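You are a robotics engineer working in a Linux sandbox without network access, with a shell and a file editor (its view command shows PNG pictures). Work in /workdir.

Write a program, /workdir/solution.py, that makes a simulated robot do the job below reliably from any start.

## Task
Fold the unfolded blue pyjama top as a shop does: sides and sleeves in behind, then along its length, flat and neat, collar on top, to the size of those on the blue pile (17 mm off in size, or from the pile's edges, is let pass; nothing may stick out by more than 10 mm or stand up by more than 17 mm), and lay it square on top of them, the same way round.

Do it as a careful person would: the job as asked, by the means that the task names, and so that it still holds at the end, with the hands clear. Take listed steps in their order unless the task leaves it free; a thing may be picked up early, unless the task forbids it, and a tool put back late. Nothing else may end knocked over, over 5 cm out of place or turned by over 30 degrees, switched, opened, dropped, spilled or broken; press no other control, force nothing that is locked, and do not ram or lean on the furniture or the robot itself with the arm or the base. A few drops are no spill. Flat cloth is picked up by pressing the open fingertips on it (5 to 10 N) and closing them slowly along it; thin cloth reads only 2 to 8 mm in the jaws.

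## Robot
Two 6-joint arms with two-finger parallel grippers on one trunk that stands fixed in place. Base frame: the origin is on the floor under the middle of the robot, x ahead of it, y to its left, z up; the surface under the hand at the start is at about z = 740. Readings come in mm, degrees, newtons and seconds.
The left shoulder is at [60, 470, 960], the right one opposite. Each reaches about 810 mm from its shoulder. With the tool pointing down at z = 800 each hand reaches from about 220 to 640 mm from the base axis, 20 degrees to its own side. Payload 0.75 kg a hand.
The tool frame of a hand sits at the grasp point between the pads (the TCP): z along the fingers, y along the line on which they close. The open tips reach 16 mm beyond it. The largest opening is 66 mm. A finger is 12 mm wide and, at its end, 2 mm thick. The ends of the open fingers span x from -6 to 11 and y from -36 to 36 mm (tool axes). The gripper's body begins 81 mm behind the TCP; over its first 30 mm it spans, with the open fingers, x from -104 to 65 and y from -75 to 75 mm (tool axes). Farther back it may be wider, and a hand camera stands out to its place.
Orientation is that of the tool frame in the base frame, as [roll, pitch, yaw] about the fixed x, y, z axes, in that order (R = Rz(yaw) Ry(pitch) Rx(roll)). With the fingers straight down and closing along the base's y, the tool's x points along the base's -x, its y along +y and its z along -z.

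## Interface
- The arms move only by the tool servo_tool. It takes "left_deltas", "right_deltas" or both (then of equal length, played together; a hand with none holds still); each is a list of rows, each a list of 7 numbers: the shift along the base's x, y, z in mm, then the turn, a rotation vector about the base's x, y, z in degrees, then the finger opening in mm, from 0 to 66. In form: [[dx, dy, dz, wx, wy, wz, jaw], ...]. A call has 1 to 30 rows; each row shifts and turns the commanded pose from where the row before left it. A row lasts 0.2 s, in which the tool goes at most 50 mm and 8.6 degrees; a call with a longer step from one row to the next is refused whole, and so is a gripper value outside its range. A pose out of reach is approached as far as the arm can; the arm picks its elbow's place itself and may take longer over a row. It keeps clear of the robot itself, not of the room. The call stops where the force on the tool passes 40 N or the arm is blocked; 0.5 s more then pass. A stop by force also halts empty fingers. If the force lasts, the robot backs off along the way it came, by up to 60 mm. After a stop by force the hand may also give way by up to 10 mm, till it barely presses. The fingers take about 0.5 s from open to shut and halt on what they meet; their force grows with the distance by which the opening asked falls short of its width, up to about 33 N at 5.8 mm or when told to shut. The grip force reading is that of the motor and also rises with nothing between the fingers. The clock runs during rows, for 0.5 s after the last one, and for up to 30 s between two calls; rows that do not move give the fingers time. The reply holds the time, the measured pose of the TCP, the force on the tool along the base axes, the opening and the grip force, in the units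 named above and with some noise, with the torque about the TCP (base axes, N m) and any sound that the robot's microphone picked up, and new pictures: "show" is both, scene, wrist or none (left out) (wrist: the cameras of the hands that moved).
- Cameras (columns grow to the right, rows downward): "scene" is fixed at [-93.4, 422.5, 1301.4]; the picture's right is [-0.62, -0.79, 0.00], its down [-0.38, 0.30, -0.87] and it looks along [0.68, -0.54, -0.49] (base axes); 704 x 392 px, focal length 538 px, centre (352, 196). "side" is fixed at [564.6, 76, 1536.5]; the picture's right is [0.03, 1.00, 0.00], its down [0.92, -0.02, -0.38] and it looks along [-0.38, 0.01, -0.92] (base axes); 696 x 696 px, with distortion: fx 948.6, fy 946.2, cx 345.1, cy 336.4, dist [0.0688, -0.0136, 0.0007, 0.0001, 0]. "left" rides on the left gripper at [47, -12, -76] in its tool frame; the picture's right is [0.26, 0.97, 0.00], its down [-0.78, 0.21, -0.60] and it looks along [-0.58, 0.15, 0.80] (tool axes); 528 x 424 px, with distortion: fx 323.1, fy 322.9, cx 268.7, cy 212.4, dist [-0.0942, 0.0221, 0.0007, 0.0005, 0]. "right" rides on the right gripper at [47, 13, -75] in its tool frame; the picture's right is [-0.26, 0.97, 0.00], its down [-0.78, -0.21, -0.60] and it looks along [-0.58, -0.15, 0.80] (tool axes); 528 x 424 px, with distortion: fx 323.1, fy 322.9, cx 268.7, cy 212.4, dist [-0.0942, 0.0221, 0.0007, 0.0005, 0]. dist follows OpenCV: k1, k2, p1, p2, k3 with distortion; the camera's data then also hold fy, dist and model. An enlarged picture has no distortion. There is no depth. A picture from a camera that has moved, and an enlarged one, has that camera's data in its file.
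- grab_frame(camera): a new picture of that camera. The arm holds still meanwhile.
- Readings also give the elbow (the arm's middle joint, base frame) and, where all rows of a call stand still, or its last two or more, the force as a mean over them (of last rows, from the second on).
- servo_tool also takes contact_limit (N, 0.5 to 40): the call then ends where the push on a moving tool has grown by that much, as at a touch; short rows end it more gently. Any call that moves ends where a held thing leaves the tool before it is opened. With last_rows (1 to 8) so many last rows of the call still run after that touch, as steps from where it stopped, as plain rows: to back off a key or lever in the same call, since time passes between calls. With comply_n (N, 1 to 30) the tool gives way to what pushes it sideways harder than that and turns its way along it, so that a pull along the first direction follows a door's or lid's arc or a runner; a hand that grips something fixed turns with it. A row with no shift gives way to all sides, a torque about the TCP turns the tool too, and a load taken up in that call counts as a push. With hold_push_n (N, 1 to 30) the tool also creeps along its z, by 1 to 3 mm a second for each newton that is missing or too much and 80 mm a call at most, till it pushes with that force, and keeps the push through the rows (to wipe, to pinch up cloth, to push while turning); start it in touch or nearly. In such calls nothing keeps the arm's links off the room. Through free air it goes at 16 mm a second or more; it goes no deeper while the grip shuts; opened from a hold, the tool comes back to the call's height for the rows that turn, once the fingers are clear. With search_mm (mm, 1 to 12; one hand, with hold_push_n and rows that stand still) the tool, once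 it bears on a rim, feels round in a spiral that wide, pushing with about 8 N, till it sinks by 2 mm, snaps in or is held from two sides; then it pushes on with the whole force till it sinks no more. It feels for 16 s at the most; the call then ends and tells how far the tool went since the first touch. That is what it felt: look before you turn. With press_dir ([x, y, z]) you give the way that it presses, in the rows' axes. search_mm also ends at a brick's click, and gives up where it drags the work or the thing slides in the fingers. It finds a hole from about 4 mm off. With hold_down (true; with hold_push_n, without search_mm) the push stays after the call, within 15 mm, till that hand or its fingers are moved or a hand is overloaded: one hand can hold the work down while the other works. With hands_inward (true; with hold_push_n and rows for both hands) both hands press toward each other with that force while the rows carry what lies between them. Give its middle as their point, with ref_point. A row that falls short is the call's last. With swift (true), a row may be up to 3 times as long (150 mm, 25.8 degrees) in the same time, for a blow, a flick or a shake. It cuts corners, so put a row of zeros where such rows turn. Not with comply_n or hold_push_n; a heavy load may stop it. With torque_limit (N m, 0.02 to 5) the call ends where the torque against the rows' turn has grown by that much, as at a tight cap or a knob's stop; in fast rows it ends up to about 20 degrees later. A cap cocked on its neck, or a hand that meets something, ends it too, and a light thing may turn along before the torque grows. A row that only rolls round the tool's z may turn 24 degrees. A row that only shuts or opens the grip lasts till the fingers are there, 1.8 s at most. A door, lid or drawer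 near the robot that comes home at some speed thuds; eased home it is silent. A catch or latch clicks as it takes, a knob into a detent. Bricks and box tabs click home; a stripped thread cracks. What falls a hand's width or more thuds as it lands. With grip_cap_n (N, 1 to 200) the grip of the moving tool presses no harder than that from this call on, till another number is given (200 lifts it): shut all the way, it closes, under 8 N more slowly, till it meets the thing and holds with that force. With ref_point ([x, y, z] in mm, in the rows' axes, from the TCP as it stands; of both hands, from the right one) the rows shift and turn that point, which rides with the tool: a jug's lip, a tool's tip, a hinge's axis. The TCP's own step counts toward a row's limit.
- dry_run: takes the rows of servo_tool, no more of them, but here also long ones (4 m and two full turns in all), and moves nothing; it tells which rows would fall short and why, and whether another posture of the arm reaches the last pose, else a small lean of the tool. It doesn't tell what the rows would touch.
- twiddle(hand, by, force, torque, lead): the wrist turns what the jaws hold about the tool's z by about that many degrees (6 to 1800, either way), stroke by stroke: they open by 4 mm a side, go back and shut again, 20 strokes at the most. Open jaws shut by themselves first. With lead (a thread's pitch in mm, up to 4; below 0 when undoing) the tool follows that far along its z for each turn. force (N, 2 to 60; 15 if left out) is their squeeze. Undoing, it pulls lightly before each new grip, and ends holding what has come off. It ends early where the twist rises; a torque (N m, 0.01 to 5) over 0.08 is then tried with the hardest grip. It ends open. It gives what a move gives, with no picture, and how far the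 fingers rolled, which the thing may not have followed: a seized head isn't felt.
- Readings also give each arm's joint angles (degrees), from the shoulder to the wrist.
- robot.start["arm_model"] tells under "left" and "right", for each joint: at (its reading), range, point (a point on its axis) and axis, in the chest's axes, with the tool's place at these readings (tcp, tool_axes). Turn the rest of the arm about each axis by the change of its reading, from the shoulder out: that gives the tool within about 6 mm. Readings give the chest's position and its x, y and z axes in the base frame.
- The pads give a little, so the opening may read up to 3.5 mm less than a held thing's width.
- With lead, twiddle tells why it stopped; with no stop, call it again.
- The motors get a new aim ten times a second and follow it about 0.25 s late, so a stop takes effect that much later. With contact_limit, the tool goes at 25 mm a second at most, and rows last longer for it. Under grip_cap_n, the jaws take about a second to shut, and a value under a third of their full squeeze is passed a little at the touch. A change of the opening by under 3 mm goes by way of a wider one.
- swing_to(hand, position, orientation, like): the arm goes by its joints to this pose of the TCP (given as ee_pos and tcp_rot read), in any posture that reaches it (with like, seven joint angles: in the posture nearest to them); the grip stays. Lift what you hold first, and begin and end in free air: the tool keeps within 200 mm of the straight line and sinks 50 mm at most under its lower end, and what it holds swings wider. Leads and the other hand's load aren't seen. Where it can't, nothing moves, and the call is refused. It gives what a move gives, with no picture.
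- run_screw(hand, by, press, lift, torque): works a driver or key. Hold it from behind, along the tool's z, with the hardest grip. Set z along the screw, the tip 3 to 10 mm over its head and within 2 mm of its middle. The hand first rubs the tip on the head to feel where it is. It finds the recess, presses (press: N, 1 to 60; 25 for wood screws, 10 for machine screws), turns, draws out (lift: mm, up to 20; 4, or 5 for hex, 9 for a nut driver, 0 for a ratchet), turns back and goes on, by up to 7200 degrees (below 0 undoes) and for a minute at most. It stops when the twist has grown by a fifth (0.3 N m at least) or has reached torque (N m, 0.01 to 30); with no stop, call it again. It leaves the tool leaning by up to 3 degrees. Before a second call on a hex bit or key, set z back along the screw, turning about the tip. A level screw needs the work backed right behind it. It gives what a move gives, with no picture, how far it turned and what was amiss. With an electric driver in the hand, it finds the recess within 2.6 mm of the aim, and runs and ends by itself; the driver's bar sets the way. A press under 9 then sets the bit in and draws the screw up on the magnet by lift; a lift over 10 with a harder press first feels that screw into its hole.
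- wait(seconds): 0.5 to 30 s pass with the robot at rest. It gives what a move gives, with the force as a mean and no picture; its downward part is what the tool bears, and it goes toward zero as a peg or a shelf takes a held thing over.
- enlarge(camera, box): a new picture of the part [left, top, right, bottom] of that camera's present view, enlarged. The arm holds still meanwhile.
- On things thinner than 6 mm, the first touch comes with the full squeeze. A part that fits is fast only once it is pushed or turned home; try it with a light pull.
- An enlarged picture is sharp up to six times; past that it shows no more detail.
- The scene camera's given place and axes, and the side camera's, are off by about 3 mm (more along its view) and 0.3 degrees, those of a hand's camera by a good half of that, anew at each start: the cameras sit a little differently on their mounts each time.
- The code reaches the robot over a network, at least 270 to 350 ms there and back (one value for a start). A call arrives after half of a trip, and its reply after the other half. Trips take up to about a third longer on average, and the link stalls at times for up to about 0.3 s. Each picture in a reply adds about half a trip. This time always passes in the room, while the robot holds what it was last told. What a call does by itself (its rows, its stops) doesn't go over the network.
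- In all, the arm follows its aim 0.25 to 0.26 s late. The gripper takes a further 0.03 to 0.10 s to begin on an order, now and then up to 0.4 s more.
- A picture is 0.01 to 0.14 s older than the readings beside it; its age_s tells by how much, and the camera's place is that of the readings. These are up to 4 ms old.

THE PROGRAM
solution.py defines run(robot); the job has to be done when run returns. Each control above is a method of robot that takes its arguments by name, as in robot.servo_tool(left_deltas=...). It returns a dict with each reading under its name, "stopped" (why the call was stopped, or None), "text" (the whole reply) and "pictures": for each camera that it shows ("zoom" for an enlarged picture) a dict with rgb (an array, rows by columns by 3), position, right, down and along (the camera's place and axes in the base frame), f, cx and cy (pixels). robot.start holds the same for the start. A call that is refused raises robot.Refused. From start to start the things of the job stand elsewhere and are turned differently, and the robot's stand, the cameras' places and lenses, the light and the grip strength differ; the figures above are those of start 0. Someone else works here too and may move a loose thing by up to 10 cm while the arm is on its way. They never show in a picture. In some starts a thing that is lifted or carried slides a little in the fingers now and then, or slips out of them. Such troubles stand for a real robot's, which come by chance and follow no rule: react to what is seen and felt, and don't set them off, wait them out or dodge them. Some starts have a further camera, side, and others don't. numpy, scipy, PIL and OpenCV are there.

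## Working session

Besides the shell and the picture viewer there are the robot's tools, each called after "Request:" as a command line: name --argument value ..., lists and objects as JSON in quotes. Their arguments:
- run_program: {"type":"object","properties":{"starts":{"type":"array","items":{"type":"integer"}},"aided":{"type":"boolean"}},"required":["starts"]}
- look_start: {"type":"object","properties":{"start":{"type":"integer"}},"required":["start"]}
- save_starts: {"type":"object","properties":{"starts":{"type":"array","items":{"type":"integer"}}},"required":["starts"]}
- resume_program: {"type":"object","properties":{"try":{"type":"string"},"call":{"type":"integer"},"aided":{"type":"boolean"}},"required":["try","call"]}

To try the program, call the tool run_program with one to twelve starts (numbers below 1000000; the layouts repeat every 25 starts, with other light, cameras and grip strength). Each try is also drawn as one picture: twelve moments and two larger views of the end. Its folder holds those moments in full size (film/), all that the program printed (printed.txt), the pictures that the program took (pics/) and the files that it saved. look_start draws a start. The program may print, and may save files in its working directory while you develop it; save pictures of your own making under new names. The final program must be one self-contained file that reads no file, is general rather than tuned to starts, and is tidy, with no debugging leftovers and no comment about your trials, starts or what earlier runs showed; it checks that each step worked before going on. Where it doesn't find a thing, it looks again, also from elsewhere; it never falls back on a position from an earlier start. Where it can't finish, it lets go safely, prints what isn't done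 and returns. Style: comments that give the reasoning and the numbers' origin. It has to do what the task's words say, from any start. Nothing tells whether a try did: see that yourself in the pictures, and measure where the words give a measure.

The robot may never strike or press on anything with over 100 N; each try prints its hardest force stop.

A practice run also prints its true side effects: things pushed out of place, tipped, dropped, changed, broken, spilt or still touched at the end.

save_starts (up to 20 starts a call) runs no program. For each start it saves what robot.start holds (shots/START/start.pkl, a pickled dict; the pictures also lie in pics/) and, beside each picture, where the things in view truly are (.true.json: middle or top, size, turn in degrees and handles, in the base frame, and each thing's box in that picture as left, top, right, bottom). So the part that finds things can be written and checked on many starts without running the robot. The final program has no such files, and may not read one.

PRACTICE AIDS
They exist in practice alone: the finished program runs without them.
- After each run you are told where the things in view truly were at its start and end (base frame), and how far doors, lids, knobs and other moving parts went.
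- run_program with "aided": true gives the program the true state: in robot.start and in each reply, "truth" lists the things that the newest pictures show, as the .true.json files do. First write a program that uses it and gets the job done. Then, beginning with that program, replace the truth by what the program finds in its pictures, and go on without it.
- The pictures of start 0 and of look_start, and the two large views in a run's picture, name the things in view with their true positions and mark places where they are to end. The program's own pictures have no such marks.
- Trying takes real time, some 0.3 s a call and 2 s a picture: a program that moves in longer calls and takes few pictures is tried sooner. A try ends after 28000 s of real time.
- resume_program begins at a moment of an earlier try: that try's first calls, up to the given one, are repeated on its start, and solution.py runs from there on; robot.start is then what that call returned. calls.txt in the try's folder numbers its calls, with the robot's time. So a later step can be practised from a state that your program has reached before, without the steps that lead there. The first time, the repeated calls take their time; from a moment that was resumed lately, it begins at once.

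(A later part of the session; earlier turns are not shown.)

```bash
cd /workdir && ls && wc -l dev/*.py && cat mk.sh && cat dev/p5_task.py
```

```text
__pycache__
camfit.py
colors.py
dev
dev_020
dev_021
dev_022
ev.py
fake.py
fin.py
geo.py
jerr.py
jf4.py
jf5.py
jfit.py
jfit2.py
jfit3.py
kfit.py
mk.sh
mont.py
mos.py
off.py
pics
pk.py
plan.py
pv.py
runs
sh.py
sh2.py
sheet.py
shots
shw.py
solution.py
st.py
start0
summ.py
sv.py
sv2.py
sv3.py
t_bfit.py
t_bfit2.py
t_bias.py
t_cal.py
t_chk.py
t_col.py
t_hang.py
t_hem.py
t_model.py
t_pile.py
t_shape.py
t_sq.py
t_tap.py
tips.py
tips2.py
tmpl.py
tr.py
    53 dev/dbg.py
    21 dev/e1.py
    16 dev/e2.py
    73 dev/e3.py
   127 dev/e4.py
   153 dev/e5.py
   170 dev/e6.py
   161 dev/e7.py
   179 dev/e8.py
   203 dev/e9.py
    23 dev/kin.py
    50 dev/lib0.py
   154 dev/p1_arm.py
   224 dev/p2_vision.py
   127 dev/p3_shapes.py
    83 dev/p4_motion.py
   604 dev/p5_task.py
    20 dev/t1.py
    15 dev/t2.py
    19 dev/var.py
  2475 total
#!/bin/bash
cd /workdir; cat dev/p1_arm.py dev/p2_vision.py dev/p3_shapes.py dev/p4_motion.py $(for f in "$@"; do echo dev/$f.py; done) dev/dbg.py > solution.py; python3 -m py_compile solution.py; date


# ---------------------------------------------------------------- hands on cloth

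HOLDING = 1.2       # mm in the jaws: empty ones read under 1, a pinched sleeve 2 to 3, the folded top 7 to 12


class Pinch:
    """A grip on an edge: the inner finger holds the cloth down at a spot while the outer one scoops the edge up."""

    def __init__(self, spot, outward, axes, width, more_lean=0.0):
        self.spot, self.outward, self.axes, self.width, self.more_lean = spot, outward, axes, width, more_lean

    def at(self, shut=0.0, height=0.0):
        """The hand's (tip, axes, jaw), this share of the way shut, with the lower fingertip this high over the spot."""
        axes = turn(shut * self.more_lean * np.cross(UP, self.outward)) @ self.axes
        jaw, across = self.width * (1 - shut), axes[:, 1] * np.sign(axes[:, 1] @ self.outward)
        return self.spot + (jaw / 2 + 1) * across * [1, 1, -1] + height * UP, axes, jaw


def hover(rig, pinches, heights):
    """Come over the spots by stages, each of which takes out more of the arms' error; gives the hands' views."""
    mark("hover")   #dev
    for height in heights:
        views = rig.move({arm: [pinch.at(0, height)] for arm, pinch in pinches.items()},
                         show="wrist" if height == heights[-1] else "none", rest=1, gain=0.8)
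    return views


def close_on(rig, pinches, force, steps):
    """Press the open fingertips down and shut them slowly, the hands moving so that the inner finger stays put."""
    mark("down")   #dev
    rig.move({arm: [pinch.at(0, 6)] for arm, pinch in pinches.items()}, pace=15, rest=1, gain=0)
    mark("press")   #dev
    # The push must be complete before the fingers shut, as the tool then sinks no farther: that takes 2 s.
    misses = {arm: (arm.pose()[0] - pinch.at()[0]) * [0.8, 0.8, 0] for arm, pinch in pinches.items()}
    rig.press({arm: [(pinch.at()[0] + misses[arm], pinch.axes, pinch.width)] + [pinch.at()] * 10
               for arm, pinch in pinches.items()}, force)
    mark("close")   #dev
    rig.press({arm: [pinch.at(shut) for shut in np.linspace(0, 1, steps + 1)] for arm, pinch in pinches.items()}, force)
    late = [arm for arm in pinches if arm.gap > 15]     # a gripper is slow to begin now and then
    if late:
        rig.press({arm: [pinches[arm].at(1)] * 5 for arm in late}, force)


def grip(rig, pinches, force, least_gap, steps=4):
    """Pinch from hovering. Gives the pinches that caught less than least_gap; those hands have let go and risen."""
    try:
        close_on(rig, pinches, force, steps)
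        failed = {arm: pinch for arm, pinch in pinches.items() if not least_gap <= arm.gap <= 18.0}
    except Stopped:
        failed = dict(pinches)
    if failed:      # the outer finger goes back the way it came, so that the edge falls flat
        mark("letgo")   #dev
        rig.move({arm: [pinch.at(0.5, 10), pinch.at(0, 10)] for arm, pinch in failed.items()}, pace=15, rest=1, gain=0)
        rig.move({arm: [pinch.at(0, 55)] for arm, pinch in failed.items()}, rest=1)
    return failed


def clear_hands(rig):
    """Lower whatever is held till it lies, open, and lift the hands off it."""
    mark("clear")   #dev
    low = rig.eyes.table + PILE_HEIGHT + 15     # clear of the pile, and too low for anything to fall
    for arm in rig.arms:
        arm.aim = arm.pose()
    holding = [arm for arm in rig.arms if arm.jaw == 0 and arm.gap >= HOLDING]
    if holding:
        rig.move({arm: [(np.minimum(arm.aim[0], [np.inf, np.inf, low]), arm.aim[1], 0.0)] for arm in holding}, pace=25, gain=0)
    rig.move({arm: [(*arm.aim, 40.0)] for arm in rig.arms}, rest=3, gain=0)
    rig.move({arm: [(np.maximum(arm.aim[0], [-np.inf, -np.inf, low + 100]), arm.aim[1], 40.0)] for arm in rig.arms}, pace=25)


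def slide(rig, pose, goal, spot, outline=None, spread=2.0, lean=0.0):
    """Slide cloth over the table from one pose to another, under the shut fingertips of both hands.

    The fingertips press on the spot (u, v) of the cloth's own frame and on its mirror image, and part
    by a little so that the cloth between them stays smooth; near together, the wrists must lean apart.
    With an outline, the hands look first and leave the cloth alone if it is no longer there.
    """
    pose = np.array(pose[:3])
    shift = np.r_[goal[:2] - pose[:2], wrap(goal[2] - pose[2])]

    def tip(arm, share, height=0.0):
        return place_points([spot[0], arm.side * (spot[1] + spread * share), rig.eyes.table + height], pose + shift * share)

    axes = {arm: arm.within_reach(tip(arm, 1), arm.within_reach(tip(arm, 0), tool(0, lean, -arm.side * 90)))
            for arm in rig.arms}
    mark("reach")   #dev
    views = rig.move({arm: [(tip(arm, 0, 70), axes[arm], 0.0)] for arm in rig.arms}, rest=1, gain=0.8,
                     show="none" if outline is None else "both")
    if outline is not None: say("  misplaced", misplaced(rig.eyes, views, outline))   #dev
    if outline is not None and misplaced(rig.eyes, views, outline) > MOVED:
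        return
    rig.move({arm: [(tip(arm, 0, 10), axes[arm], 0.0)] for arm in rig.arms}, pace=30, rest=1)
    count = min(int(max(np.linalg.norm(tip(arm, 1) - tip(arm, 0)) for arm in rig.arms) / 14) + 2, 24)
    mark("slide")   #dev
    # Six rows at rest let the push grow; 4 N is enough to take both layers along.
    rig.press({arm: [(tip(arm, share), axes[arm], 0.0) for share in np.r_[np.zeros(6), np.linspace(0, 1, count + 1)]]
               for arm in rig.arms}, 4.0)
    rig.move({arm: [(arm.aim[0] + 60 * UP, axes[arm], 0.0)] for arm in rig.arms}, rest=1)


# ---------------------------------------------------------------- looking round

def lookout(arm, x=330.0, y=190.0, z=1020.0):
    """A pose from which the hand's camera sees the middle of the table, with the hand well clear of it."""
    return np.array([x, arm.side * y, z]), tool(-arm.side * 35, 10, -arm.side * 90), WIDE_OPEN


def survey(rig, *place):
    return rig.move({arm: [lookout(arm, *place)] for arm in rig.arms}, show="both", rest=1) + rig.grab("side")


def calibrate(rig):
    """Find the top, and with it the errors of arms and cameras: all views must show it in the same place."""
    mark("calibrate")   #dev
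    eyes, views = rig.eyes, rig.eyes.views(rig.robot.start)
    unknown = eyes.errors.copy(), eyes.certainty.copy()
    for aside in (-25.0, -110.0, 60.0):     # the middle of the table first, then either side of it
        # Poses that differ in height and turn tell the joints' errors apart.
        for x, y, z, yaw, lean in ((270, 140, 1150, 15, 0), (330, 160, 860, 50, 0), (430, 160, 900, 20, -15)):
            views += rig.move({arm: [(np.array([x, arm.side * y + aside, z]), tool(-arm.side * yaw, lean), WIDE_OPEN)]
                               for arm in rig.arms}, show="wrist", rest=1)
        guess = search(eyes, views, top_outline(np.zeros(5)))
        top, matched = eyes.fit(views, top_outline, [*guess, 0, 0], [50, 50, 10, 0.4, 0.4],
                                gates=(60, 60, 45, 30, 20, 12, 8, 5, 4, 3, 3), calibrate=True)
        top[2], outline = wrap(top[2]), top_outline(top)
        say("top", top, coverage(outline, matched), max(misplaced(eyes, [view], outline) for view in views), eyes.table, eyes.cameras)   #dev
        if coverage(outline, matched) > 0.7 and max(misplaced(eyes, [view], outline) for view in views) < MOVED:
            for arm in rig.arms:
                arm.aim = arm.pose()
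            return top
        eyes.errors, eyes.certainty = unknown[0].copy(), unknown[1].copy()
        views = rig.grab("scene", "side")
    raise Trouble("no unfolded blue top was found")


def locate(rig, outline, guess, spread, ignore, what, views=None):
    """Fit an outline near a guess. Where it isn't there, search the table for it, then look again from higher up."""
    for place in ((), (270.0, 150.0, 1140.0)):
        views = views or survey(rig, *place)
        for searching in (False, True):
            start = np.array(guess, float)
            if searching:
                start[:3] = search(rig.eyes, views, outline(np.r_[0, 0, 0, start[3:]]), ignore,
                                   start[2] + np.arange(-45, 46, 5))
            numbers, matched = rig.eyes.fit(views, outline, start, spread, gates=(40, 28, 18, 12, 8, 5, 4))
            say(what.split()[-1] + "?", numbers, round(coverage(outline(numbers), matched), 2), round(misplaced(rig.eyes, views, outline(numbers)), 2))   #dev
            if coverage(outline(numbers), matched) > 0.55 and misplaced(rig.eyes, views, outline(numbers)) < MOVED:
                return numbers, views
        views = None
    raise Trouble(what + " is not to be seen lying flat")


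def look_down_on(rig, arm, pose):
    """From 380 mm up, leaned so that the camera looks straight down past the fingers."""
    yaw = np.clip(pose[2], -40.0, 40.0)
    return rig.move({arm: [(place_points([-10, -20 * arm.side, 1120], [*pose[:2], yaw]), tool(yaw, -17, yaw), WIDE_OPEN)]},
                    show="wrist", rest=1)


def find_pile(rig, ignore, guess=None):
    """The pile's pose. It is sought at the guess, then at either side of the table; ignore is the loose top's outline."""
    places = [] if guess is None else [guess]
    places += [np.array([x, side * y, 0.0]) for side in (1, -1) for x, y in ((350.0, 400.0), (420.0, 300.0))]
    closer_looks = 2
    while places:
        place = places.pop(0)
        arm = rig.left if place[1] > 0 else rig.right
        views = look_down_on(rig, arm, place)
        rough, fits = search(rig.eyes, views, pile_outline(np.zeros(4)), ignore), []
        for about in (0, 180):      # only the collar's outline tells which way round it lies
            pile, matched = rig.eyes.fit(views, pile_outline, [*(rough + [0, 0, about]), 0], [20, 20, 8, 3],
                                         gates=(25, 15, 10, 6, 4, 3, 2.5))
            pile[2] = wrap(pile[2])
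            fits.append((coverage(pile_outline(pile), matched), pile))
        (other, _), (share, pile) = sorted(fits, key=lambda fit: fit[0])
        say("pile", pile, [f[0] for f in fits])   #dev
        if getattr(SPY.r, "fake", 0): return fake_pile(pile)   #dev
        if share > 0.72 and share - other > 0.04:       # the collar's tips are about a tenth of the outline
            return pile
        if share > 0.35 and closer_looks:
            places.insert(0, pile)
            closer_looks -= 1
    raise Trouble("the blue pile was not found")


# ---------------------------------------------------------------- laying the top out

HEM_X = 702.0       # with the hem here, the shoulders can be lifted and drawn back without nearing the robot's stand
SLEEVE_TIP = (-337.0, 260.0)        # the cuff's outer corner in HALF_TOP


def working_place(top, pile):
    """Where the top is folded: straight ahead, 25 to 50 mm toward the free side, its sleeve 43 mm clear of the pile."""
    side, slope = np.sign(pile[1]), np.radians(pile[2])
    pile_edge = abs(pile[1]) - FOLDED[1] / 2 / np.cos(slope) + side * np.tan(slope) * (HEM_X + SLEEVE_TIP[0] - pile[0])
    aside = min(np.clip(side * place_points([-175, 0], top)[1], -50, -25), pile_edge - SLEEVE_TIP[1] - 43)
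    return np.array([max(HEM_X, top[0] + 5), side * aside, top[2] - np.clip(top[2], -30, 30), *top[3:]])


def find_top(rig, guess, pile):
    mark("survey0")   #dev
    return locate(rig, top_outline, guess, [15, 15, 4, 0.01, 0.01], pile_outline(pile), "the unfolded top")


def square_up(rig, top, pile):
    """Bring the flat top to its working place. Gives its pose there.

    Cloth that is pushed rucks up ahead of the finger, so the top is only ever drawn: forward by its
    middle, which turns and shifts it, and then 8 mm more from near the hem, which smooths it. One
    that lies too far out for that is first drawn back by its shoulders.
    """
    for _ in range(3):
        if top[0] + 115 * abs(np.sin(np.radians(top[2]))) > HEM_X + 20:
            goal = top - [top[0] - HEM_X + 50, 0, top[2] / 2, 0, 0]
            slide(rig, top, goal, (-370, 115), top_outline(top))
            top = find_top(rig, goal, pile)[0]
        goal = working_place(top, pile)
        slide(rig, top, goal, (-175, 115), top_outline(top))
        top, views = find_top(rig, goal, pile)
        lower_sides = np.isin(np.arange(21), (0, 19, 20))       # the hem and the seams that rise from it
        hem_end = rig.eyes.fit(views, top_outline, top, [10, 10, 3, 0.01, 0.01], use=lower_sides)[0]
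        say("  hem end", hem_end - top)   #dev
        goal[0] = max(goal[0], top[0]) + 8
        SPY.goal = goal   #dev
        slide(rig, hem_end, goal, (-80, 138), top_outline(top))
        top = find_top(rig, goal, pile)[0]
        say("squared", top, goal)   #dev
        if top[0] > HEM_X - 10 and abs(place_points([-175, 0], top)[1] - goal[1]) < 20 and abs(top[2]) < 5:
            return top
    raise Trouble("the top could not be laid straight")


# ---------------------------------------------------------------- folding the sides in

SLEEVE_BITE = 26.0      # deep enough for the outer finger to scoop up both layers of the cuff
FOLD_V = 90.0           # the fold line: half the pile's width, less what the roll bulges beyond it
FOLD_DU = -26.0         # the cuff is laid this much nearer the collar, which draws the side in down to the hem


def sleeve_pinch(rig, arm, top, tip):
    return Pinch(place_points([tip[0], arm.side * (tip[1] - SLEEVE_BITE), rig.eyes.table], top),
                 heading(top[2] + arm.side * 90), tool(top[2]), SLEEVE_BITE + 14)


def aim_at_sleeves(rig, top):
    """Hover over both cuffs. Gives the pinches, or None if the top has gone from under the hands."""
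    views = hover(rig, {arm: sleeve_pinch(rig, arm, top, SLEEVE_TIP) for arm in rig.arms}, (90, 40))
    if misplaced(rig.eyes, views, top_outline(top)) > MOVED:
        return None
    pinches, sides = {}, np.arange(21)
    for arm in rig.arms:    # seen from so near, the sleeve's place is free of what is left of the arm's errors
< truncated lines 334-415 >
...bout as much
FLIP = [(-217, 212, 0, 0), (-80, 175, 0, 0)]
FLIP_PACE = 150
SLIP = 0   #dev


def shoulder_axes(arm, yaw, pitch, twist):
    """Jaws that close along the strip. The wrists lean apart, or the two hands would meet."""
    return turn(pitch * heading(yaw - 90)) @ tool(yaw + arm.side * (90 - twist), 17, yaw - arm.side * 90)


def take_shoulders(rig, strip):
    """Pinch both shoulders. Gives where on the strip each hand holds, or None if the strip has gone from under them."""
    holds, empty = {}, rig.arms
    for deeper, least_gap in ((0, 2.0), (6, 2.0), (12, HOLDING)):       # at the last try a thin hold will do
        pinches = {}
        for arm in empty:
            half = strip[5 if arm.side > 0 else 8]
            holds[arm] = np.array([shoulder_line(half) + SHOULDER_BITE + deeper, arm.side * (half - 15), rig.eyes.table])
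            axes = turn(-arm.side * 15 * UP) @ shoulder_axes(arm, strip[2], 6, 0)       # square to the shoulder's slope
            pinches[arm] = Pinch(place_points(holds[arm], strip), heading(strip[2] + 180), axes, SHOULDER_BITE + deeper + 16)
        views = hover(rig, pinches, (45,) if deeper else (100, 45))
        if not deeper and misplaced(rig.eyes, views, strip_outline(strip)) > MOVED:
            return None
        empty = grip(rig, pinches, 7.0, least_gap)
        if not empty:
            return holds
    raise Trouble("a shoulder could not be picked up")


def find_hem(rig, views, strip):
    """The pose of the hem's end of a strip that has been drawn toward the robot."""
    us = np.arange(-260.0, 20.0, 3.0)
    plan = rig.eyes.plan(views, place_points([[(u, v, rig.eyes.table + FLAT_HEIGHT) for u in us] for v in (-30, 0, 30)], strip))
    end = us[np.cumsum(plan.sum(axis=0)).argmax()]      # most cloth before it and most table after it
    guess = [*place_points([end, 0.3 * (strip[3] - strip[6])], strip), strip[2], *(strip[3:5] + strip[6:8]) / 2]
    hem, matched = rig.eyes.fit(views, lower_outline, guess, [6, 8, 2.0, 3, 3], gates=(25, 20, 12, 8, 5, 4),
                                use=np.arange(6) != 2)
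    say("hem", hem, np.array(guess), end, len(matched))   #dev
    return hem


def turn_over(rig, strip, holds, side):
    """Lift the held shoulders, draw the hem within reach, and lay the upper half over the lower. Gives the hem's pose."""
    arms, (start, middle, _) = rig.arms, np.mean(list(holds.values()), axis=0)
    span = holds[rig.left][1] - middle

    def at(arm, pose, along, height, pitch, twist, across=0.0, jaw=0.0):
        tip = place_points([along, arm.side * span + across, rig.eyes.table + height], pose)
        return tip, arm.within_reach(tip, shoulder_axes(arm, pose[2], pitch, twist), pose[2] - arm.side * 90), jaw

    mark("raise")   #dev
    # 95 mm back and 150 mm up brings the hem some 170 mm nearer, and leaves the sleeves lying on the slope.
    views = rig.move({arm: [(place_points(holds[arm], strip) + 35 * UP, arm.aim[1], 0.0),
                            at(arm, strip, start - 43, 120, 12, 25, middle), at(arm, strip, start - 95, 150, 12, 25, middle)]
                      for arm in arms}, pace=35, show="both", rest=1) + rig.grab("side")
    if SLIP: fake_slip(rig)   #dev
    if min(arm.gap for arm in arms) < HOLDING:
        raise Stopped("a shoulder has slipped")
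    hem = find_hem(rig, views, strip)
    lay, end = np.r_[place_points([0, LAY_SHIFT * side], hem), hem[2]], HALF_TOP[:, 0].min() - start + OVERLAP
    mark("flip")   #dev
    rig.move({arm: [at(arm, lay, along, height - arm.side * side * tilt, pitch, twist, side * across)
                    for (along, height, across, tilt), pitch, twist in zip(FLIP, (8, 4, 2), (8, -8, -16))]
              + [at(arm, lay, end - 3, LAY_HEIGHT + 20, 0, -25)] for arm in arms}, pace=FLIP_PACE, gain=0.7)
    mark("lay")   #dev
    rig.move({arm: [at(arm, lay, end, LAY_HEIGHT, 0, -25)] for arm in arms}, pace=15, rest=1, gain=0)
    mark("open2")   #dev
    # The hands go on by half the opening; then the open fingers sweep the pinched edge forward till it falls flat.
    rig.move({arm: [at(arm, lay, end + 14, LAY_HEIGHT, 3, -25, arm.side * 6.3, 30.0)] for arm in arms}, pace=6, rest=1, gain=0)
    mark("sweep")   #dev
    rig.move({arm: [at(arm, lay, end + 14 + 42 * share, LAY_HEIGHT - 3, 3 + 10 * share, -25, arm.side * 6.3, 30.0)
                    for share in (0.2, 1.0)] for arm in arms}, pace=10, gain=0)
    mark("up2")   #dev
    rig.move({arm: [(arm.aim[0] + 70 * UP, arm.aim[1], 30.0), lookout(arm, 420, 130, 940)] for arm in arms}, pace=30)
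    return hem


def find_packet(rig, guess, pile):
    packet, views = locate(rig, packet_outline, [*guess[:3], *FOLDED], [25, 10, 4, 20, 15], pile_outline(pile), "the folded top")
    say("packet", packet)   #dev
    return packet, views


def straighten(rig, hem, pile):
    """Look at the folded top. If it is short or askew, slide the shoulders, where they lie on the table beyond the hem."""
    mark("survey2")   #dev
    packet, views = find_packet(rig, [*place_points([-80, 0], hem), hem[2]], pile)
    collar = rig.eyes.fit(views, collar_outline, [*place_points([packet[3] / 2 - 17, 0], packet), packet[2], FOLD_V],
                          [15, 15, 6, 5], gates=(25, 15, 10, 7, 5, 4), use=np.arange(11) != 5)[0]
    line = LAY_SHIFT * np.sign(pile[1]) / 2
    beyond, aside = own_points(collar, hem) - [0, line]
    say("collar", np.array([beyond, aside, collar[2] - hem[2], collar[3]]))   #dev
    short = FOLDED[0] - packet[3]
    if (abs(aside) < 12 and short < 10) or abs(aside) > 35:     # beyond 35 mm, it is the fit that is off
        return packet
    goal = np.r_[place_points([beyond + np.clip(short, 3, 18), line], hem), collar[2] - np.degrees(aside / FOLDED[0])]
    slide(rig, collar, goal, (-10, 68), spread=4.0, lean=17)
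    mark("survey2")   #dev
    return find_packet(rig, packet, pile)[0]


def fold_lengthwise(rig, strip, pile):
    """Fold the strip so that the front of its upper half comes on top. Gives the folded top's pose and size."""
    home = strip.copy()
    for _ in range(3):
        holds = take_shoulders(rig, strip)
        try:
            if holds:
                hem = turn_over(rig, strip, holds, np.sign(pile[1]))
                return straighten(rig, hem, pile)
        except Stopped:
            pass
        # The strip has been moved, or has slipped: drawn by its hem, it lies flat again.
        clear_hands(rig)
        hem = find_hem(rig, survey(rig), strip) if holds else find_strip(rig, strip, pile)
        slide(rig, hem, home, (-60 if hem[0] < home[0] else -330, 62), lean=17)
        strip = find_strip(rig, home, pile)
    raise Trouble("the shoulders could not be laid over")


# ---------------------------------------------------------------- onto the pile

CARRY_U = 6.0           # the top hangs straight from here, its collar's end being the lighter one
CARRY_BITE = 41.0       # deep enough for the outer finger to get under the lower half as well
CARRY_BACK = 11.0       # drawn over the pile, the top comes to lie this much toward its collar
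# The held side's way across the pile's middle line and its height: high enough to lift the trailing
# side off the table, so that it does not push the pile, then down to where the hold lies on the top.
CARRY_WAY = [(-80, 125), (-20, 145), (30, 125), (53, 97), (68, 57)]
WRIST_ROOM = 650.0      # to the side of the robot's middle; the wall stands at 700
PATS = [(-10, 30), (-10, 66), (55, 30)]


def carry_pose(rig, arm, pose, across, height, along=0.0, lean=22.0):
    """The carrying hand over a top with this pose; across counts toward the side that it holds."""
    return (place_points([CARRY_U + along, arm.side * across, rig.eyes.table + height], pose),
            tool(pose[2], lean, pose[2] - arm.side * 90), 0.0)


def put_down(rig, arm, pose):
    """Lower the held side to this pose, open so that only the outer finger moves, and draw that out from under it."""
    rig.move({arm: [pose]}, pace=25, rest=1, gain=0)
    tip, axes = arm.aim
    outward = heading(angle_of(-pose[1][:, 2]))
    steeper = turn(10 * np.cross(outward, UP)) @ axes
    mark("open3")   #dev
    # The outer finger of the leaning hand sinks as it opens; 5 mm up keeps it off the pile.
    rig.move({arm: [(tip + 18 * outward + 5 * UP, axes, 50.0)]}, pace=10, rest=2, gain=0)
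    rig.move({arm: [(tip + 38 * outward + 25 * UP, steeper, 50.0), (tip + 45 * outward + 80 * UP, steeper, 50.0)]}, pace=15)


def take_packet(rig, arm, packet, bite):
    """Pinch the folded top's side through both halves and lift that side. False if that failed, and the hand is free."""
    pose = np.r_[place_points([(FOLDED[0] - packet[3]) / 2, 0], packet), packet[2]]     # the fold is what gets lined up
    across = packet[4] / 2 - bite
    # Leaning in, and more so as it shuts, the outer finger slides under the lower half like a spatula.
    spot, axes, _ = carry_pose(rig, arm, pose, across, 0, lean=16)
    pinch = {arm: Pinch(spot, heading(pose[2] + arm.side * 90), axes, min(bite + 18.5, WIDE_OPEN), more_lean=16)}
    views = hover(rig, pinch, (110, 55))
    say("  misplaced", misplaced(rig.eyes, views, packet_outline(packet)))   #dev
    if misplaced(rig.eyes, views, packet_outline(packet)) > 2 * MOVED or grip(rig, pinch, 8.0, 5.0, steps=6):
        return False
    mark("hang")   #dev
    views = rig.move({arm: [carry_pose(rig, arm, pose, across - 4, 30, lean=30), carry_pose(rig, arm, pose, across - 26, 80)]},
                     pace=30, rest=1, show="wrist")
    # The jaws cannot tell if the lower half was missed, but then there is still cloth on the table below them.
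    us, vs = np.meshgrid(np.arange(8.0, 19.0, 2.0), np.arange(0.0, 15.0, 2.0))
    below = place_points(np.dstack([CARRY_U + us, arm.side * (across + vs), np.full_like(us, rig.eyes.table + 8)]), pose)
    say("  left below", (rig.eyes.plan(views, below) > 0.5).mean(), (rig.eyes.plan(views, below) < -0.5).mean())   #dev
    if arm.gap > 3.8 and (rig.eyes.plan(views, below) > 0.5).mean() < 0.5:
        return True
    put_down(rig, arm, carry_pose(rig, arm, pose, across + 8, 22, lean=32))
    return False


def lay_on_pile(rig, arm, pile):
    """Draw the held top up over the pile's side and lay it down. False if it had to be left on the table."""
    beside = carry_pose(rig, arm, pile, -165, 75, -CARRY_BACK)
    beside[0][0] = max(beside[0][0], 305)       # the fold stays clear of the table's near edge
    mark("bring")   #dev
    views = rig.move({arm: [beside]}, pace=40, gain=0.8, show="wrist")
    say("  pile misplaced", misplaced(rig.eyes, views, pile_outline(pile)))   #dev
    if misplaced(rig.eyes, views, pile_outline(pile)) > 2 * MOVED or arm.gap < 3.8:
        put_down(rig, arm, (beside[0] - 53 * UP, beside[1], 0.0))
        return False
    # The more the hand leans as it lets go, the flatter the pinched side falls.
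    room = (WRIST_ROOM - abs(pile[1]) - CARRY_WAY[-1][0]) / arm.HAND
    lean = float(np.clip(np.degrees(np.arcsin(np.clip(room, 0.0, 1.0))), 20, 36))
    way = [carry_pose(rig, arm, pile, *point, CARRY_BACK * (share - 1), 22 + (lean - 22) * share)
           for point, share in zip(CARRY_WAY, (0, 0, 0.3, 0.7, 1))]
    mark("lay3")   #dev
    rig.move({arm: way[:1]}, pace=40, gain=0.8)
    rig.move({arm: way[1:-1]}, pace=25, gain=0)
    put_down(rig, arm, way[-1])
    return True


def pat_flat(rig, arm, pile):
    """Press down the hump that the pinch leaves. The pile slides easily, so the fingers go only straight down and up."""
    for along, jaw in PATS:
        mark(f"t_{PATS.index((along, jaw))}")   #dev
        above, down = ((place_points([along, arm.side * CARRY_WAY[-1][0], rig.eyes.table + PILE_HEIGHT + height], pile),
                        tool(pile[2] + arm.side * 90), jaw) for height in (62, 9))
        rig.move({arm: [above]}, rest=1)
        try:
            rig.move({arm: [down, down, above]}, pace=15, gain=0)
        except Stopped:
            rig.move({arm: [above]})


def stack(rig, packet, pile):
    """Take the folded top to the pile and lay it on top. Gives the hand that did it, and the pile's pose."""
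    arm, other = (rig.left, rig.right) if pile[1] > 0 else (rig.right, rig.left)
    for attempt in range(4):
        rig.move({other: [lookout(other, 280, 300, 1000)]})
        mark("pile2")   #dev
        pile = find_pile(rig, packet_outline(packet), pile)
        try:
            if take_packet(rig, arm, packet, CARRY_BITE + 2 * attempt) and lay_on_pile(rig, arm, pile):
                mark("pile1"); look_down_on(rig, arm, pile)   #dev
                pat_flat(rig, arm, pile)
                return arm, pile
        except Stopped:
            pass
        clear_hands(rig)
        mark("survey3")   #dev
        packet = find_packet(rig, packet, pile)[0]
    raise Trouble("the folded top could not be carried to the pile")


def inspect(rig, arm, pile):
    """Look down on the pile, with the hands clear, and measure the top that now lies on it."""
    mark("pile3")   #dev
    views = look_down_on(rig, arm, pile)
    laid, matched = rig.eyes.fit(views, lambda numbers: packet_outline(numbers, PILE_HEIGHT), [*pile[:3], *FOLDED],
                                 [20, 20, 5, 15, 15], gates=(30, 20, 12, 8, 5))
    outline = packet_outline(laid, PILE_HEIGHT)
    say('placed', np.r_[own_points(laid, pile), laid[2] - pile[2], laid[3:]], 'cov', coverage(outline, matched), misplaced(rig.eyes, views, outline))   #dev
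    side_view(rig, pile, 800, "s_pile", 1)   #dev
    if coverage(outline, matched) < 0.55 or misplaced(rig.eyes, views, outline) > MOVED:
        raise Trouble("the top does not lie neatly on the pile")
    corners = own_points(outline, pile)
    edges = np.abs(np.r_[corners.max(axis=0), -corners.min(axis=0)] - np.tile(FOLDED, 2) / 2).max()
    report = f"it measures {laid[3]:.0f} by {laid[4]:.0f} mm, its edges within {edges:.0f} mm of the pile's"
    if max(edges, *np.abs(laid[3:] - FOLDED)) > 17:     # what the task lets pass
        raise Trouble(report)
    return report


def run(robot):
    rig = Rig(robot)
    undone = ["folding the sides in", "folding along the length", "laying the top square on the pile"]
    try:
        top = calibrate(rig)
        mark("pile0")   #dev
        pile = find_pile(rig, top_outline(top))
        strip = fold_sides(rig, top, pile)
        undone.pop(0)
        packet = fold_lengthwise(rig, strip, pile)
        undone.pop(0)
        print(f"The folded top lies on the pile: {inspect(rig, *stack(rig, packet, pile))}.")
    except (Trouble, robot.Refused) as trouble:
        say(traceback.format_exc())   #dev
        print(f"Not done: {'; '.join(undone)} ({trouble}).")
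        for _ in range(2):      # after a stop the robot backs off, so a second try goes through
            try:
                clear_hands(rig)
                break
            except (Stopped, robot.Refused):
                continue
```

```bash
cd /workdir && cat dev/var.py dev/dbg.py && cat fake.py
```

```text
def mark(t): SPY.tag=t
def say(*a): SPY.say(*a)
def fake_pile(p):
    t=max([t for t in SPY.start['truth'] if t['name'].startswith('folded')],key=lambda t:t['centre'][2]); return np.array([*t['centre'][:2],t['yaw']+90,0.])
def side_view(rig,pose,z,tag,n):
    mark(tag)
    for yaw in (80,105)[:n]:
        rig.move({rig.right:[(np.r_[pose[:2],z]-max(300,pose[1]-90)*heading(yaw),tool(yaw,40,yaw),66.)]},show='wrist',rest=1)
def fake_slip(rig):
    global SLIP
    SLIP=0; a=rig.left; rig.move({a:[(*a.aim,20.)]},rest=3,gain=0); rig.move({a:[(a.aim[0]+30*UP,a.aim[1],0.)]},rest=3,gain=0)
PEEL=dict(FLIP=[(-260,85,0,0),(-150,72,0,0)],FLIP_PACE=48)
LAT=dict(FLIP=[(-217,208,-15,0),(-80,168,-45,0)])
TILT=dict(FLIP=[(-217,195,0,15),(-85,130,0,38)])
VAR={600:PEEL,604:PEEL,609:PEEL,613:PEEL,601:LAT,606:LAT,611:LAT,615:LAT,602:TILT,607:TILT,612:TILT,617:dict(TILT,SLIP=1)}
real_run=run
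def main(robot):
    globals().update(VAR.get(robot.num,{})); real_run(robot)


import os, pickle, time, traceback
np.set_printoptions(precision=1, suppress=True, linewidth=200)
class Spy:
    """development only: logs calls and views"""
    def __init__(s, robot):
        s.r=robot; s.start=robot.start; s.Refused=robot.Refused; s.f=open('log.txt','w'); s.t0=time.time(); s.tag=''; s.views=[]; s.truths=[]; s.joints=[]; s.last=robot.start; s.n=0
        s.num=int(os.getcwd().split('start')[-1].split('_')[0]) if 'start' in os.getcwd() else 0
    def say(s,*a): print(*a,file=s.f,flush=True)
    def __getattr__(s,name):
        def f(**kw):
            s.last=getattr(s.r,name)(**kw); s.n+=1; s.kw=kw; s.name=name; return s.last
        return f
def spy_on(robot):
    global SPY
    SPY=Spy(robot); take=Rig.take
    def take2(rig,reply):
        v=take(rig,reply); s=SPY
        import sys
        fr=sys._getframe(1); names=[]
        while fr and len(names)<1:
            if fr.f_code.co_name not in('move','press','grab','<listcomp>','take2'): names.append(fr.f_code.co_name)
            fr=fr.f_back
        line=f"#{s.n} {reply.get('time_s',0):.1f}s rt{time.time()-s.t0:.0f} {names[0]} {s.tag}"
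        for a in rig.arms:
            if a.name+'_deltas' in getattr(s,'kw',{}):
                s.joints.append(dict(n=s.n,tag=s.tag,arm=a.name,q=a.joints.copy(),cmd=a.command,qc=a.inverse(*a.command,a.joints)[0],drag=a.drag.copy(),bias=np.zeros(6),unsure=a.unsure,press='hold_push_n' in s.kw,F=a.force,T=reply.get(a.name+'_wrist_torque'),J=a.forward(a.joints)[2]))
                p,R=a.pose(); line+=f" | {a.name[0]} {p} e={p-a.aim[0]} F={a.force} gap={a.gap}"
        if reply.get('stopped'): line+=' STOP '+reply['stopped'][:80]
        if s.name!='grab_frame': s.say(line)
        for tl in (reply.get('text') or '').split('\n'):
            if any(w in tl for w in ('short','reach','thud','itself')): s.say('   TEXT',tl[:300])
        for w in v: s.views.append((s.n,s.tag or names[0],w))
        for t in reply.get('truth') or []:
            if t['name'].startswith('unf') and getattr(s,'lt',None)!=t.get('own_corners'):
                s.lt=t.get('own_corners'); s.say('   truth',np.array(t['own_corners']).astype(int).tolist(),'neck',t['neck'],'top',t['top_z'],'open',t['lies_open'])
            s.truths.append((s.n,s.tag,t))
        s.rig=rig
        return v
    Rig.take=take2
    return SPY
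def spy_save():
    s=SPY
    if not hasattr(s,'rig'): return
    s.rig.eyes.place([w for _,_,w in s.views])
    pickle.dump(dict(joints=s.joints,truths=s.truths,errors=s.rig.eyes.errors,certainty=s.rig.eyes.certainty,cast=s.rig.eyes.cast,extra=getattr(s,'__dict__').get('extra'),
       views=[dict(n=n,tag=t,camera=w.camera,rgb=w.rgb,origin=w.origin,axes=w.axes,lens=w.lens,dist=w.dist,given=w.given,joints=getattr(w,'joints',None)) for n,t,w in s.views]),open('log.pkl','wb'))
def run(robot):
    spy=spy_on(robot)
    try: main(spy)
    except Exception: spy.say(traceback.format_exc()); print(traceback.format_exc()[-300:])
    finally: spy_save()
# dry check of a program against a perfect arm (pictures are the start's)
import pickle,sys,os,numpy as np
from scipy.spatial.transform import Rotation as Rot
g={}; exec(open('/workdir/solution.py').read(),g)
g['Arm'].LAG_PER_MM=g['Arm'].LAG=g['Arm'].SAG=g['Arm'].SAG_PER_MM=np.zeros(6)
_rows=g['Arm'].rows
def rows(a,path,stride=1.):
    q=a.joints
    for tip,axes,jaw in path:
        q,e=a.inverse(tip-16*axes[:,2],axes,q)
        if e>1: print('plan unreachable',g['SPY'].tag,a.name,tip,round(e))
    return _rows(a,path,stride)
g['Arm'].rows=rows
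g['misplaced']=lambda *a:0.; g['outermost']=lambda *a:(-300,90)
g['locate']=lambda rig,outline,guess,spread,ignore,what,views=None:(np.array(guess,float),views or g['survey'](rig))
class Fake:
    fake=1
    class Refused(Exception): pass
    def __init__(s,i):
        s.start=pickle.load(open(f'/workdir/shots/{i%25}/start.pkl','rb')); s.A={h:g['Arm'](h,s.start) for h in('left','right')}; s.cur=dict(s.start); s.P={}; sys.path.insert(0,'/workdir'); o=os.getcwd(); os.chdir('/workdir'); from tmpl import truth; s.start['truth']=truth(i%25)[1]; os.chdir(o)
    def pic(s,c):
        p=dict(s.start['pictures'][c])
        if c in s.A:
            a=s.A[c]; v=g['View'](p,c,g['Arm'](c,s.start)); t,R,_=a.forward(a.joints); v.origin=t+R@v.given[0]; v.axes=R@v.given[1]
            p.update(position=v.origin,right=v.axes[:,0],down=v.axes[:,1],along=v.axes[:,2])
        else: v=g['View'](p,c); v.origin,v.axes=v.given
        import cv2
        sys.path.insert(0,'/workdir'); os_=os.getcwd(); os.chdir('/workdir'); from tmpl import truth; sh,pl,hem,u,_=truth(int(sys.argv[1])%25); os.chdir(os_)
        h,w=p['rgb'].shape[:2]; U,V=np.meshgrid(np.arange(w),np.arange(h)); Q=v.on_plane(v.rays(np.c_[U.ravel(),V.ravel()]),744)[0]
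        tex=np.zeros((2000,2000,3),np.uint8); tex[:]=(150,150,155)
        pose=g['SPY'].__dict__.get('goal',np.r_[hem,g['angle_of'](u),0,0])
        if g['SPY'].tag!='hang': cv2.fillPoly(tex,[np.int32((g['top_outline'](pose)[:,:2]+1000)*16)],(85,120,152),cv2.LINE_AA,4)
        p['rgb']=cv2.remap(tex,np.clip(Q[:,:2]+1000,0,1999).reshape(h,w,2).astype('f4'),None,cv2.INTER_LINEAR); return p
    def servo_tool(s,show='none',swift=False,**kw):
        pics={}; s.cur=dict(s.cur)
        for h,a in s.A.items():
            for r in kw.get(h+'_deltas',[]):
                assert np.linalg.norm(r[:3])<=50*(1+2*swift) and np.linalg.norm(r[3:6])<=8.6*(1+2*swift) and 0<=r[6]<=66 and len(kw[h+'_deltas'])<=30,r
                a.command=(a.command[0]+r[:3],g['turn'](np.array(r[3:6]))@a.command[1]); q,e=a.inverse(*a.command,a.joints)
                if e>1: print('unreachable',g['SPY'].tag,h,a.command[0],e,q)
                if np.abs(q-a.joints).max()>(30 if not swift else 60): print('jump',g['SPY'].tag,h,a.command[0],q-a.joints)
                a.joints=q; s.cur[h+'_finger_gap']=max(7,r[6])
            s.cur[h+'_joint angles']=np.insert(a.joints,2,0)
            if h+'_deltas' in kw and show in('wrist','both'): pics[h]=s.pic(h)
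        s.cur['time_s']+=.8+.2*max(len(kw.get(h+'_deltas',[])) for h in s.A); s.cur['pictures']=pics; return s.cur
    def grab_frame(s,camera): return dict(pictures={camera:s.pic(camera)})
    def dry_run(s,**kw): return dict(text='')
d=f'/tmp/fake_start{sys.argv[1]}'; os.makedirs(d,exist_ok=True); os.chdir(d); g['run'](Fake(int(sys.argv[1])))
```

```bash
cd /workdir && sed -n 218,312p dev/p5_task.py
```

```text
            top = find_top(rig, goal, pile)[0]
        goal = working_place(top, pile)
        slide(rig, top, goal, (-175, 115), top_outline(top))
        top, views = find_top(rig, goal, pile)
        lower_sides = np.isin(np.arange(21), (0, 19, 20))       # the hem and the seams that rise from it
        hem_end = rig.eyes.fit(views, top_outline, top, [10, 10, 3, 0.01, 0.01], use=lower_sides)[0]
        say("  hem end", hem_end - top)   #dev
        goal[0] = max(goal[0], top[0]) + 8
        SPY.goal = goal   #dev
        slide(rig, hem_end, goal, (-80, 138), top_outline(top))
        top = find_top(rig, goal, pile)[0]
        say("squared", top, goal)   #dev
        if top[0] > HEM_X - 10 and abs(place_points([-175, 0], top)[1] - goal[1]) < 20 and abs(top[2]) < 5:
            return top
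    raise Trouble("the top could not be laid straight")


# ---------------------------------------------------------------- folding the sides in

SLEEVE_BITE = 26.0      # deep enough for the outer finger to scoop up both layers of the cuff
FOLD_V = 90.0           # the fold line: half the pile's width, less what the roll bulges beyond it
FOLD_DU = -26.0         # the cuff is laid this much nearer the collar, which draws the side in down to the hem


def sleeve_pinch(rig, arm, top, tip):
    return Pinch(place_points([tip[0], arm.side * (tip[1] - SLEEVE_BITE), rig.eyes.table], top),
                 heading(top[2] + arm.side * 90), tool(top[2]), SLEEVE_BITE + 14)


def aim_at_sleeves(rig, top):
    """Hover over both cuffs. Gives the pinches, or None if the top has gone from under the hands."""
    views = hover(rig, {arm: sleeve_pinch(rig, arm, top, SLEEVE_TIP) for arm in rig.arms}, (90, 40))
    if misplaced(rig.eyes, views, top_outline(top)) > MOVED:
        return None
    pinches, sides = {}, np.arange(21)
    for arm in rig.arms:    # seen from so near, the sleeve's place is free of what is left of the arm's errors
        sleeve = sides < 6 if arm.side > 0 else (sides >= 14) & (sides < 20)
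        near = rig.eyes.fit([view for view in views if view.arm is arm], top_outline, top, [4, 4, 1, 0.01, 0.01],
                            gates=(15, 10, 6, 4), use=sleeve)[0]
        pinches[arm] = sleeve_pinch(rig, arm, near, SLEEVE_TIP)
    return pinches


def fold_side(rig, arm, top, tip):
    """Take the cuff over the fold line on a flat arc, so that it never lifts the body, and lay it down."""
    radius = tip[1] - SLEEVE_BITE - 2 - FOLD_V

    def on_arc(share):
        angle = np.pi * share
        along = np.interp(share, [0, 0.2, 0.5, 0.8, 1], [0, 1.5, 5, 5, FOLD_DU]) * (tip[1] - FOLD_V) / (SLEEVE_TIP[1] - FOLD_V)
        height = 8 + 10 * share + 0.6 * radius * np.sin(angle) * (1 - 0.3 * abs(np.cos(angle)))
        point = [tip[0] + along, arm.side * (FOLD_V + radius * np.cos(angle)), rig.eyes.table + height]
        return place_points(point, top), tool(top[2]), 0.0

    mark("over")   #dev
    try:
        rig.move({arm: [on_arc(share) for share in np.arange(1, 9) / 10]}, pace=40)
        rig.move({arm: [on_arc(0.9), on_arc(1.0)]}, pace=20, rest=1)
    except Stopped:
        pass    # the next look shows where the sleeve has fallen
    (point, axes), onward = arm.aim, heading(top[2] - arm.side * 90)
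    mark("open")   #dev
    # The hand goes on by half the opening, so that the finger on the sleeve's side does not push it back.
    rig.move({arm: [(point + 12 * onward, axes, 30.0)]}, pace=6, rest=1, gain=0)
    rig.move({arm: [(point + 14 * onward + 45 * UP, axes, 30.0), lookout(arm, y=220, z=900)]}, pace=40)


def outermost(rig, views, top, side):
    """Where the cloth about the sleeve reaches farthest out from the top's middle on this side: (u, v)."""
    us, vs = np.meshgrid(np.arange(-420.0, -220.0, 4.0), np.arange(60.0, 284.0, 4.0), indexing="ij")
    plan = rig.eyes.plan(views, place_points(np.dstack([us, side * vs, np.full_like(us, rig.eyes.table + 6)]), top))
    reach = 58.0 + 4.0 * ((plan > 0.5) & (np.cumsum(plan < -0.5, axis=1) == 0)).sum(axis=1)
    return float(us[reach > reach.max() - 6, 0].mean()), float(reach.max())


def find_strip(rig, guess, pile, views=None):
    strip = locate(rig, strip_outline, [*guess[:3]] + [FOLD_V + 2] * 6, [10, 10, 3] + [15] * 6, pile_outline(pile),
                   "the top with its sides folded", views)[0]
    say("strip", strip)   #dev
    return strip


def fold_sides(rig, top, pile):
    """Fold both sides with their sleeves onto the back. Gives the strip that is left."""
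    for _ in range(3):
        top = square_up(rig, top, pile)
        pinches = aim_at_sleeves(rig, top)
        if pinches:
            break
        clear_hands(rig)
        top = find_top(rig, top, pile)[0]
    else:
        raise Trouble("the top did not stay where it was laid")
    tips = {arm: SLEEVE_TIP for arm in sorted(rig.arms, key=lambda arm: arm.side * pile[1])}
    for attempt in range(4):
```

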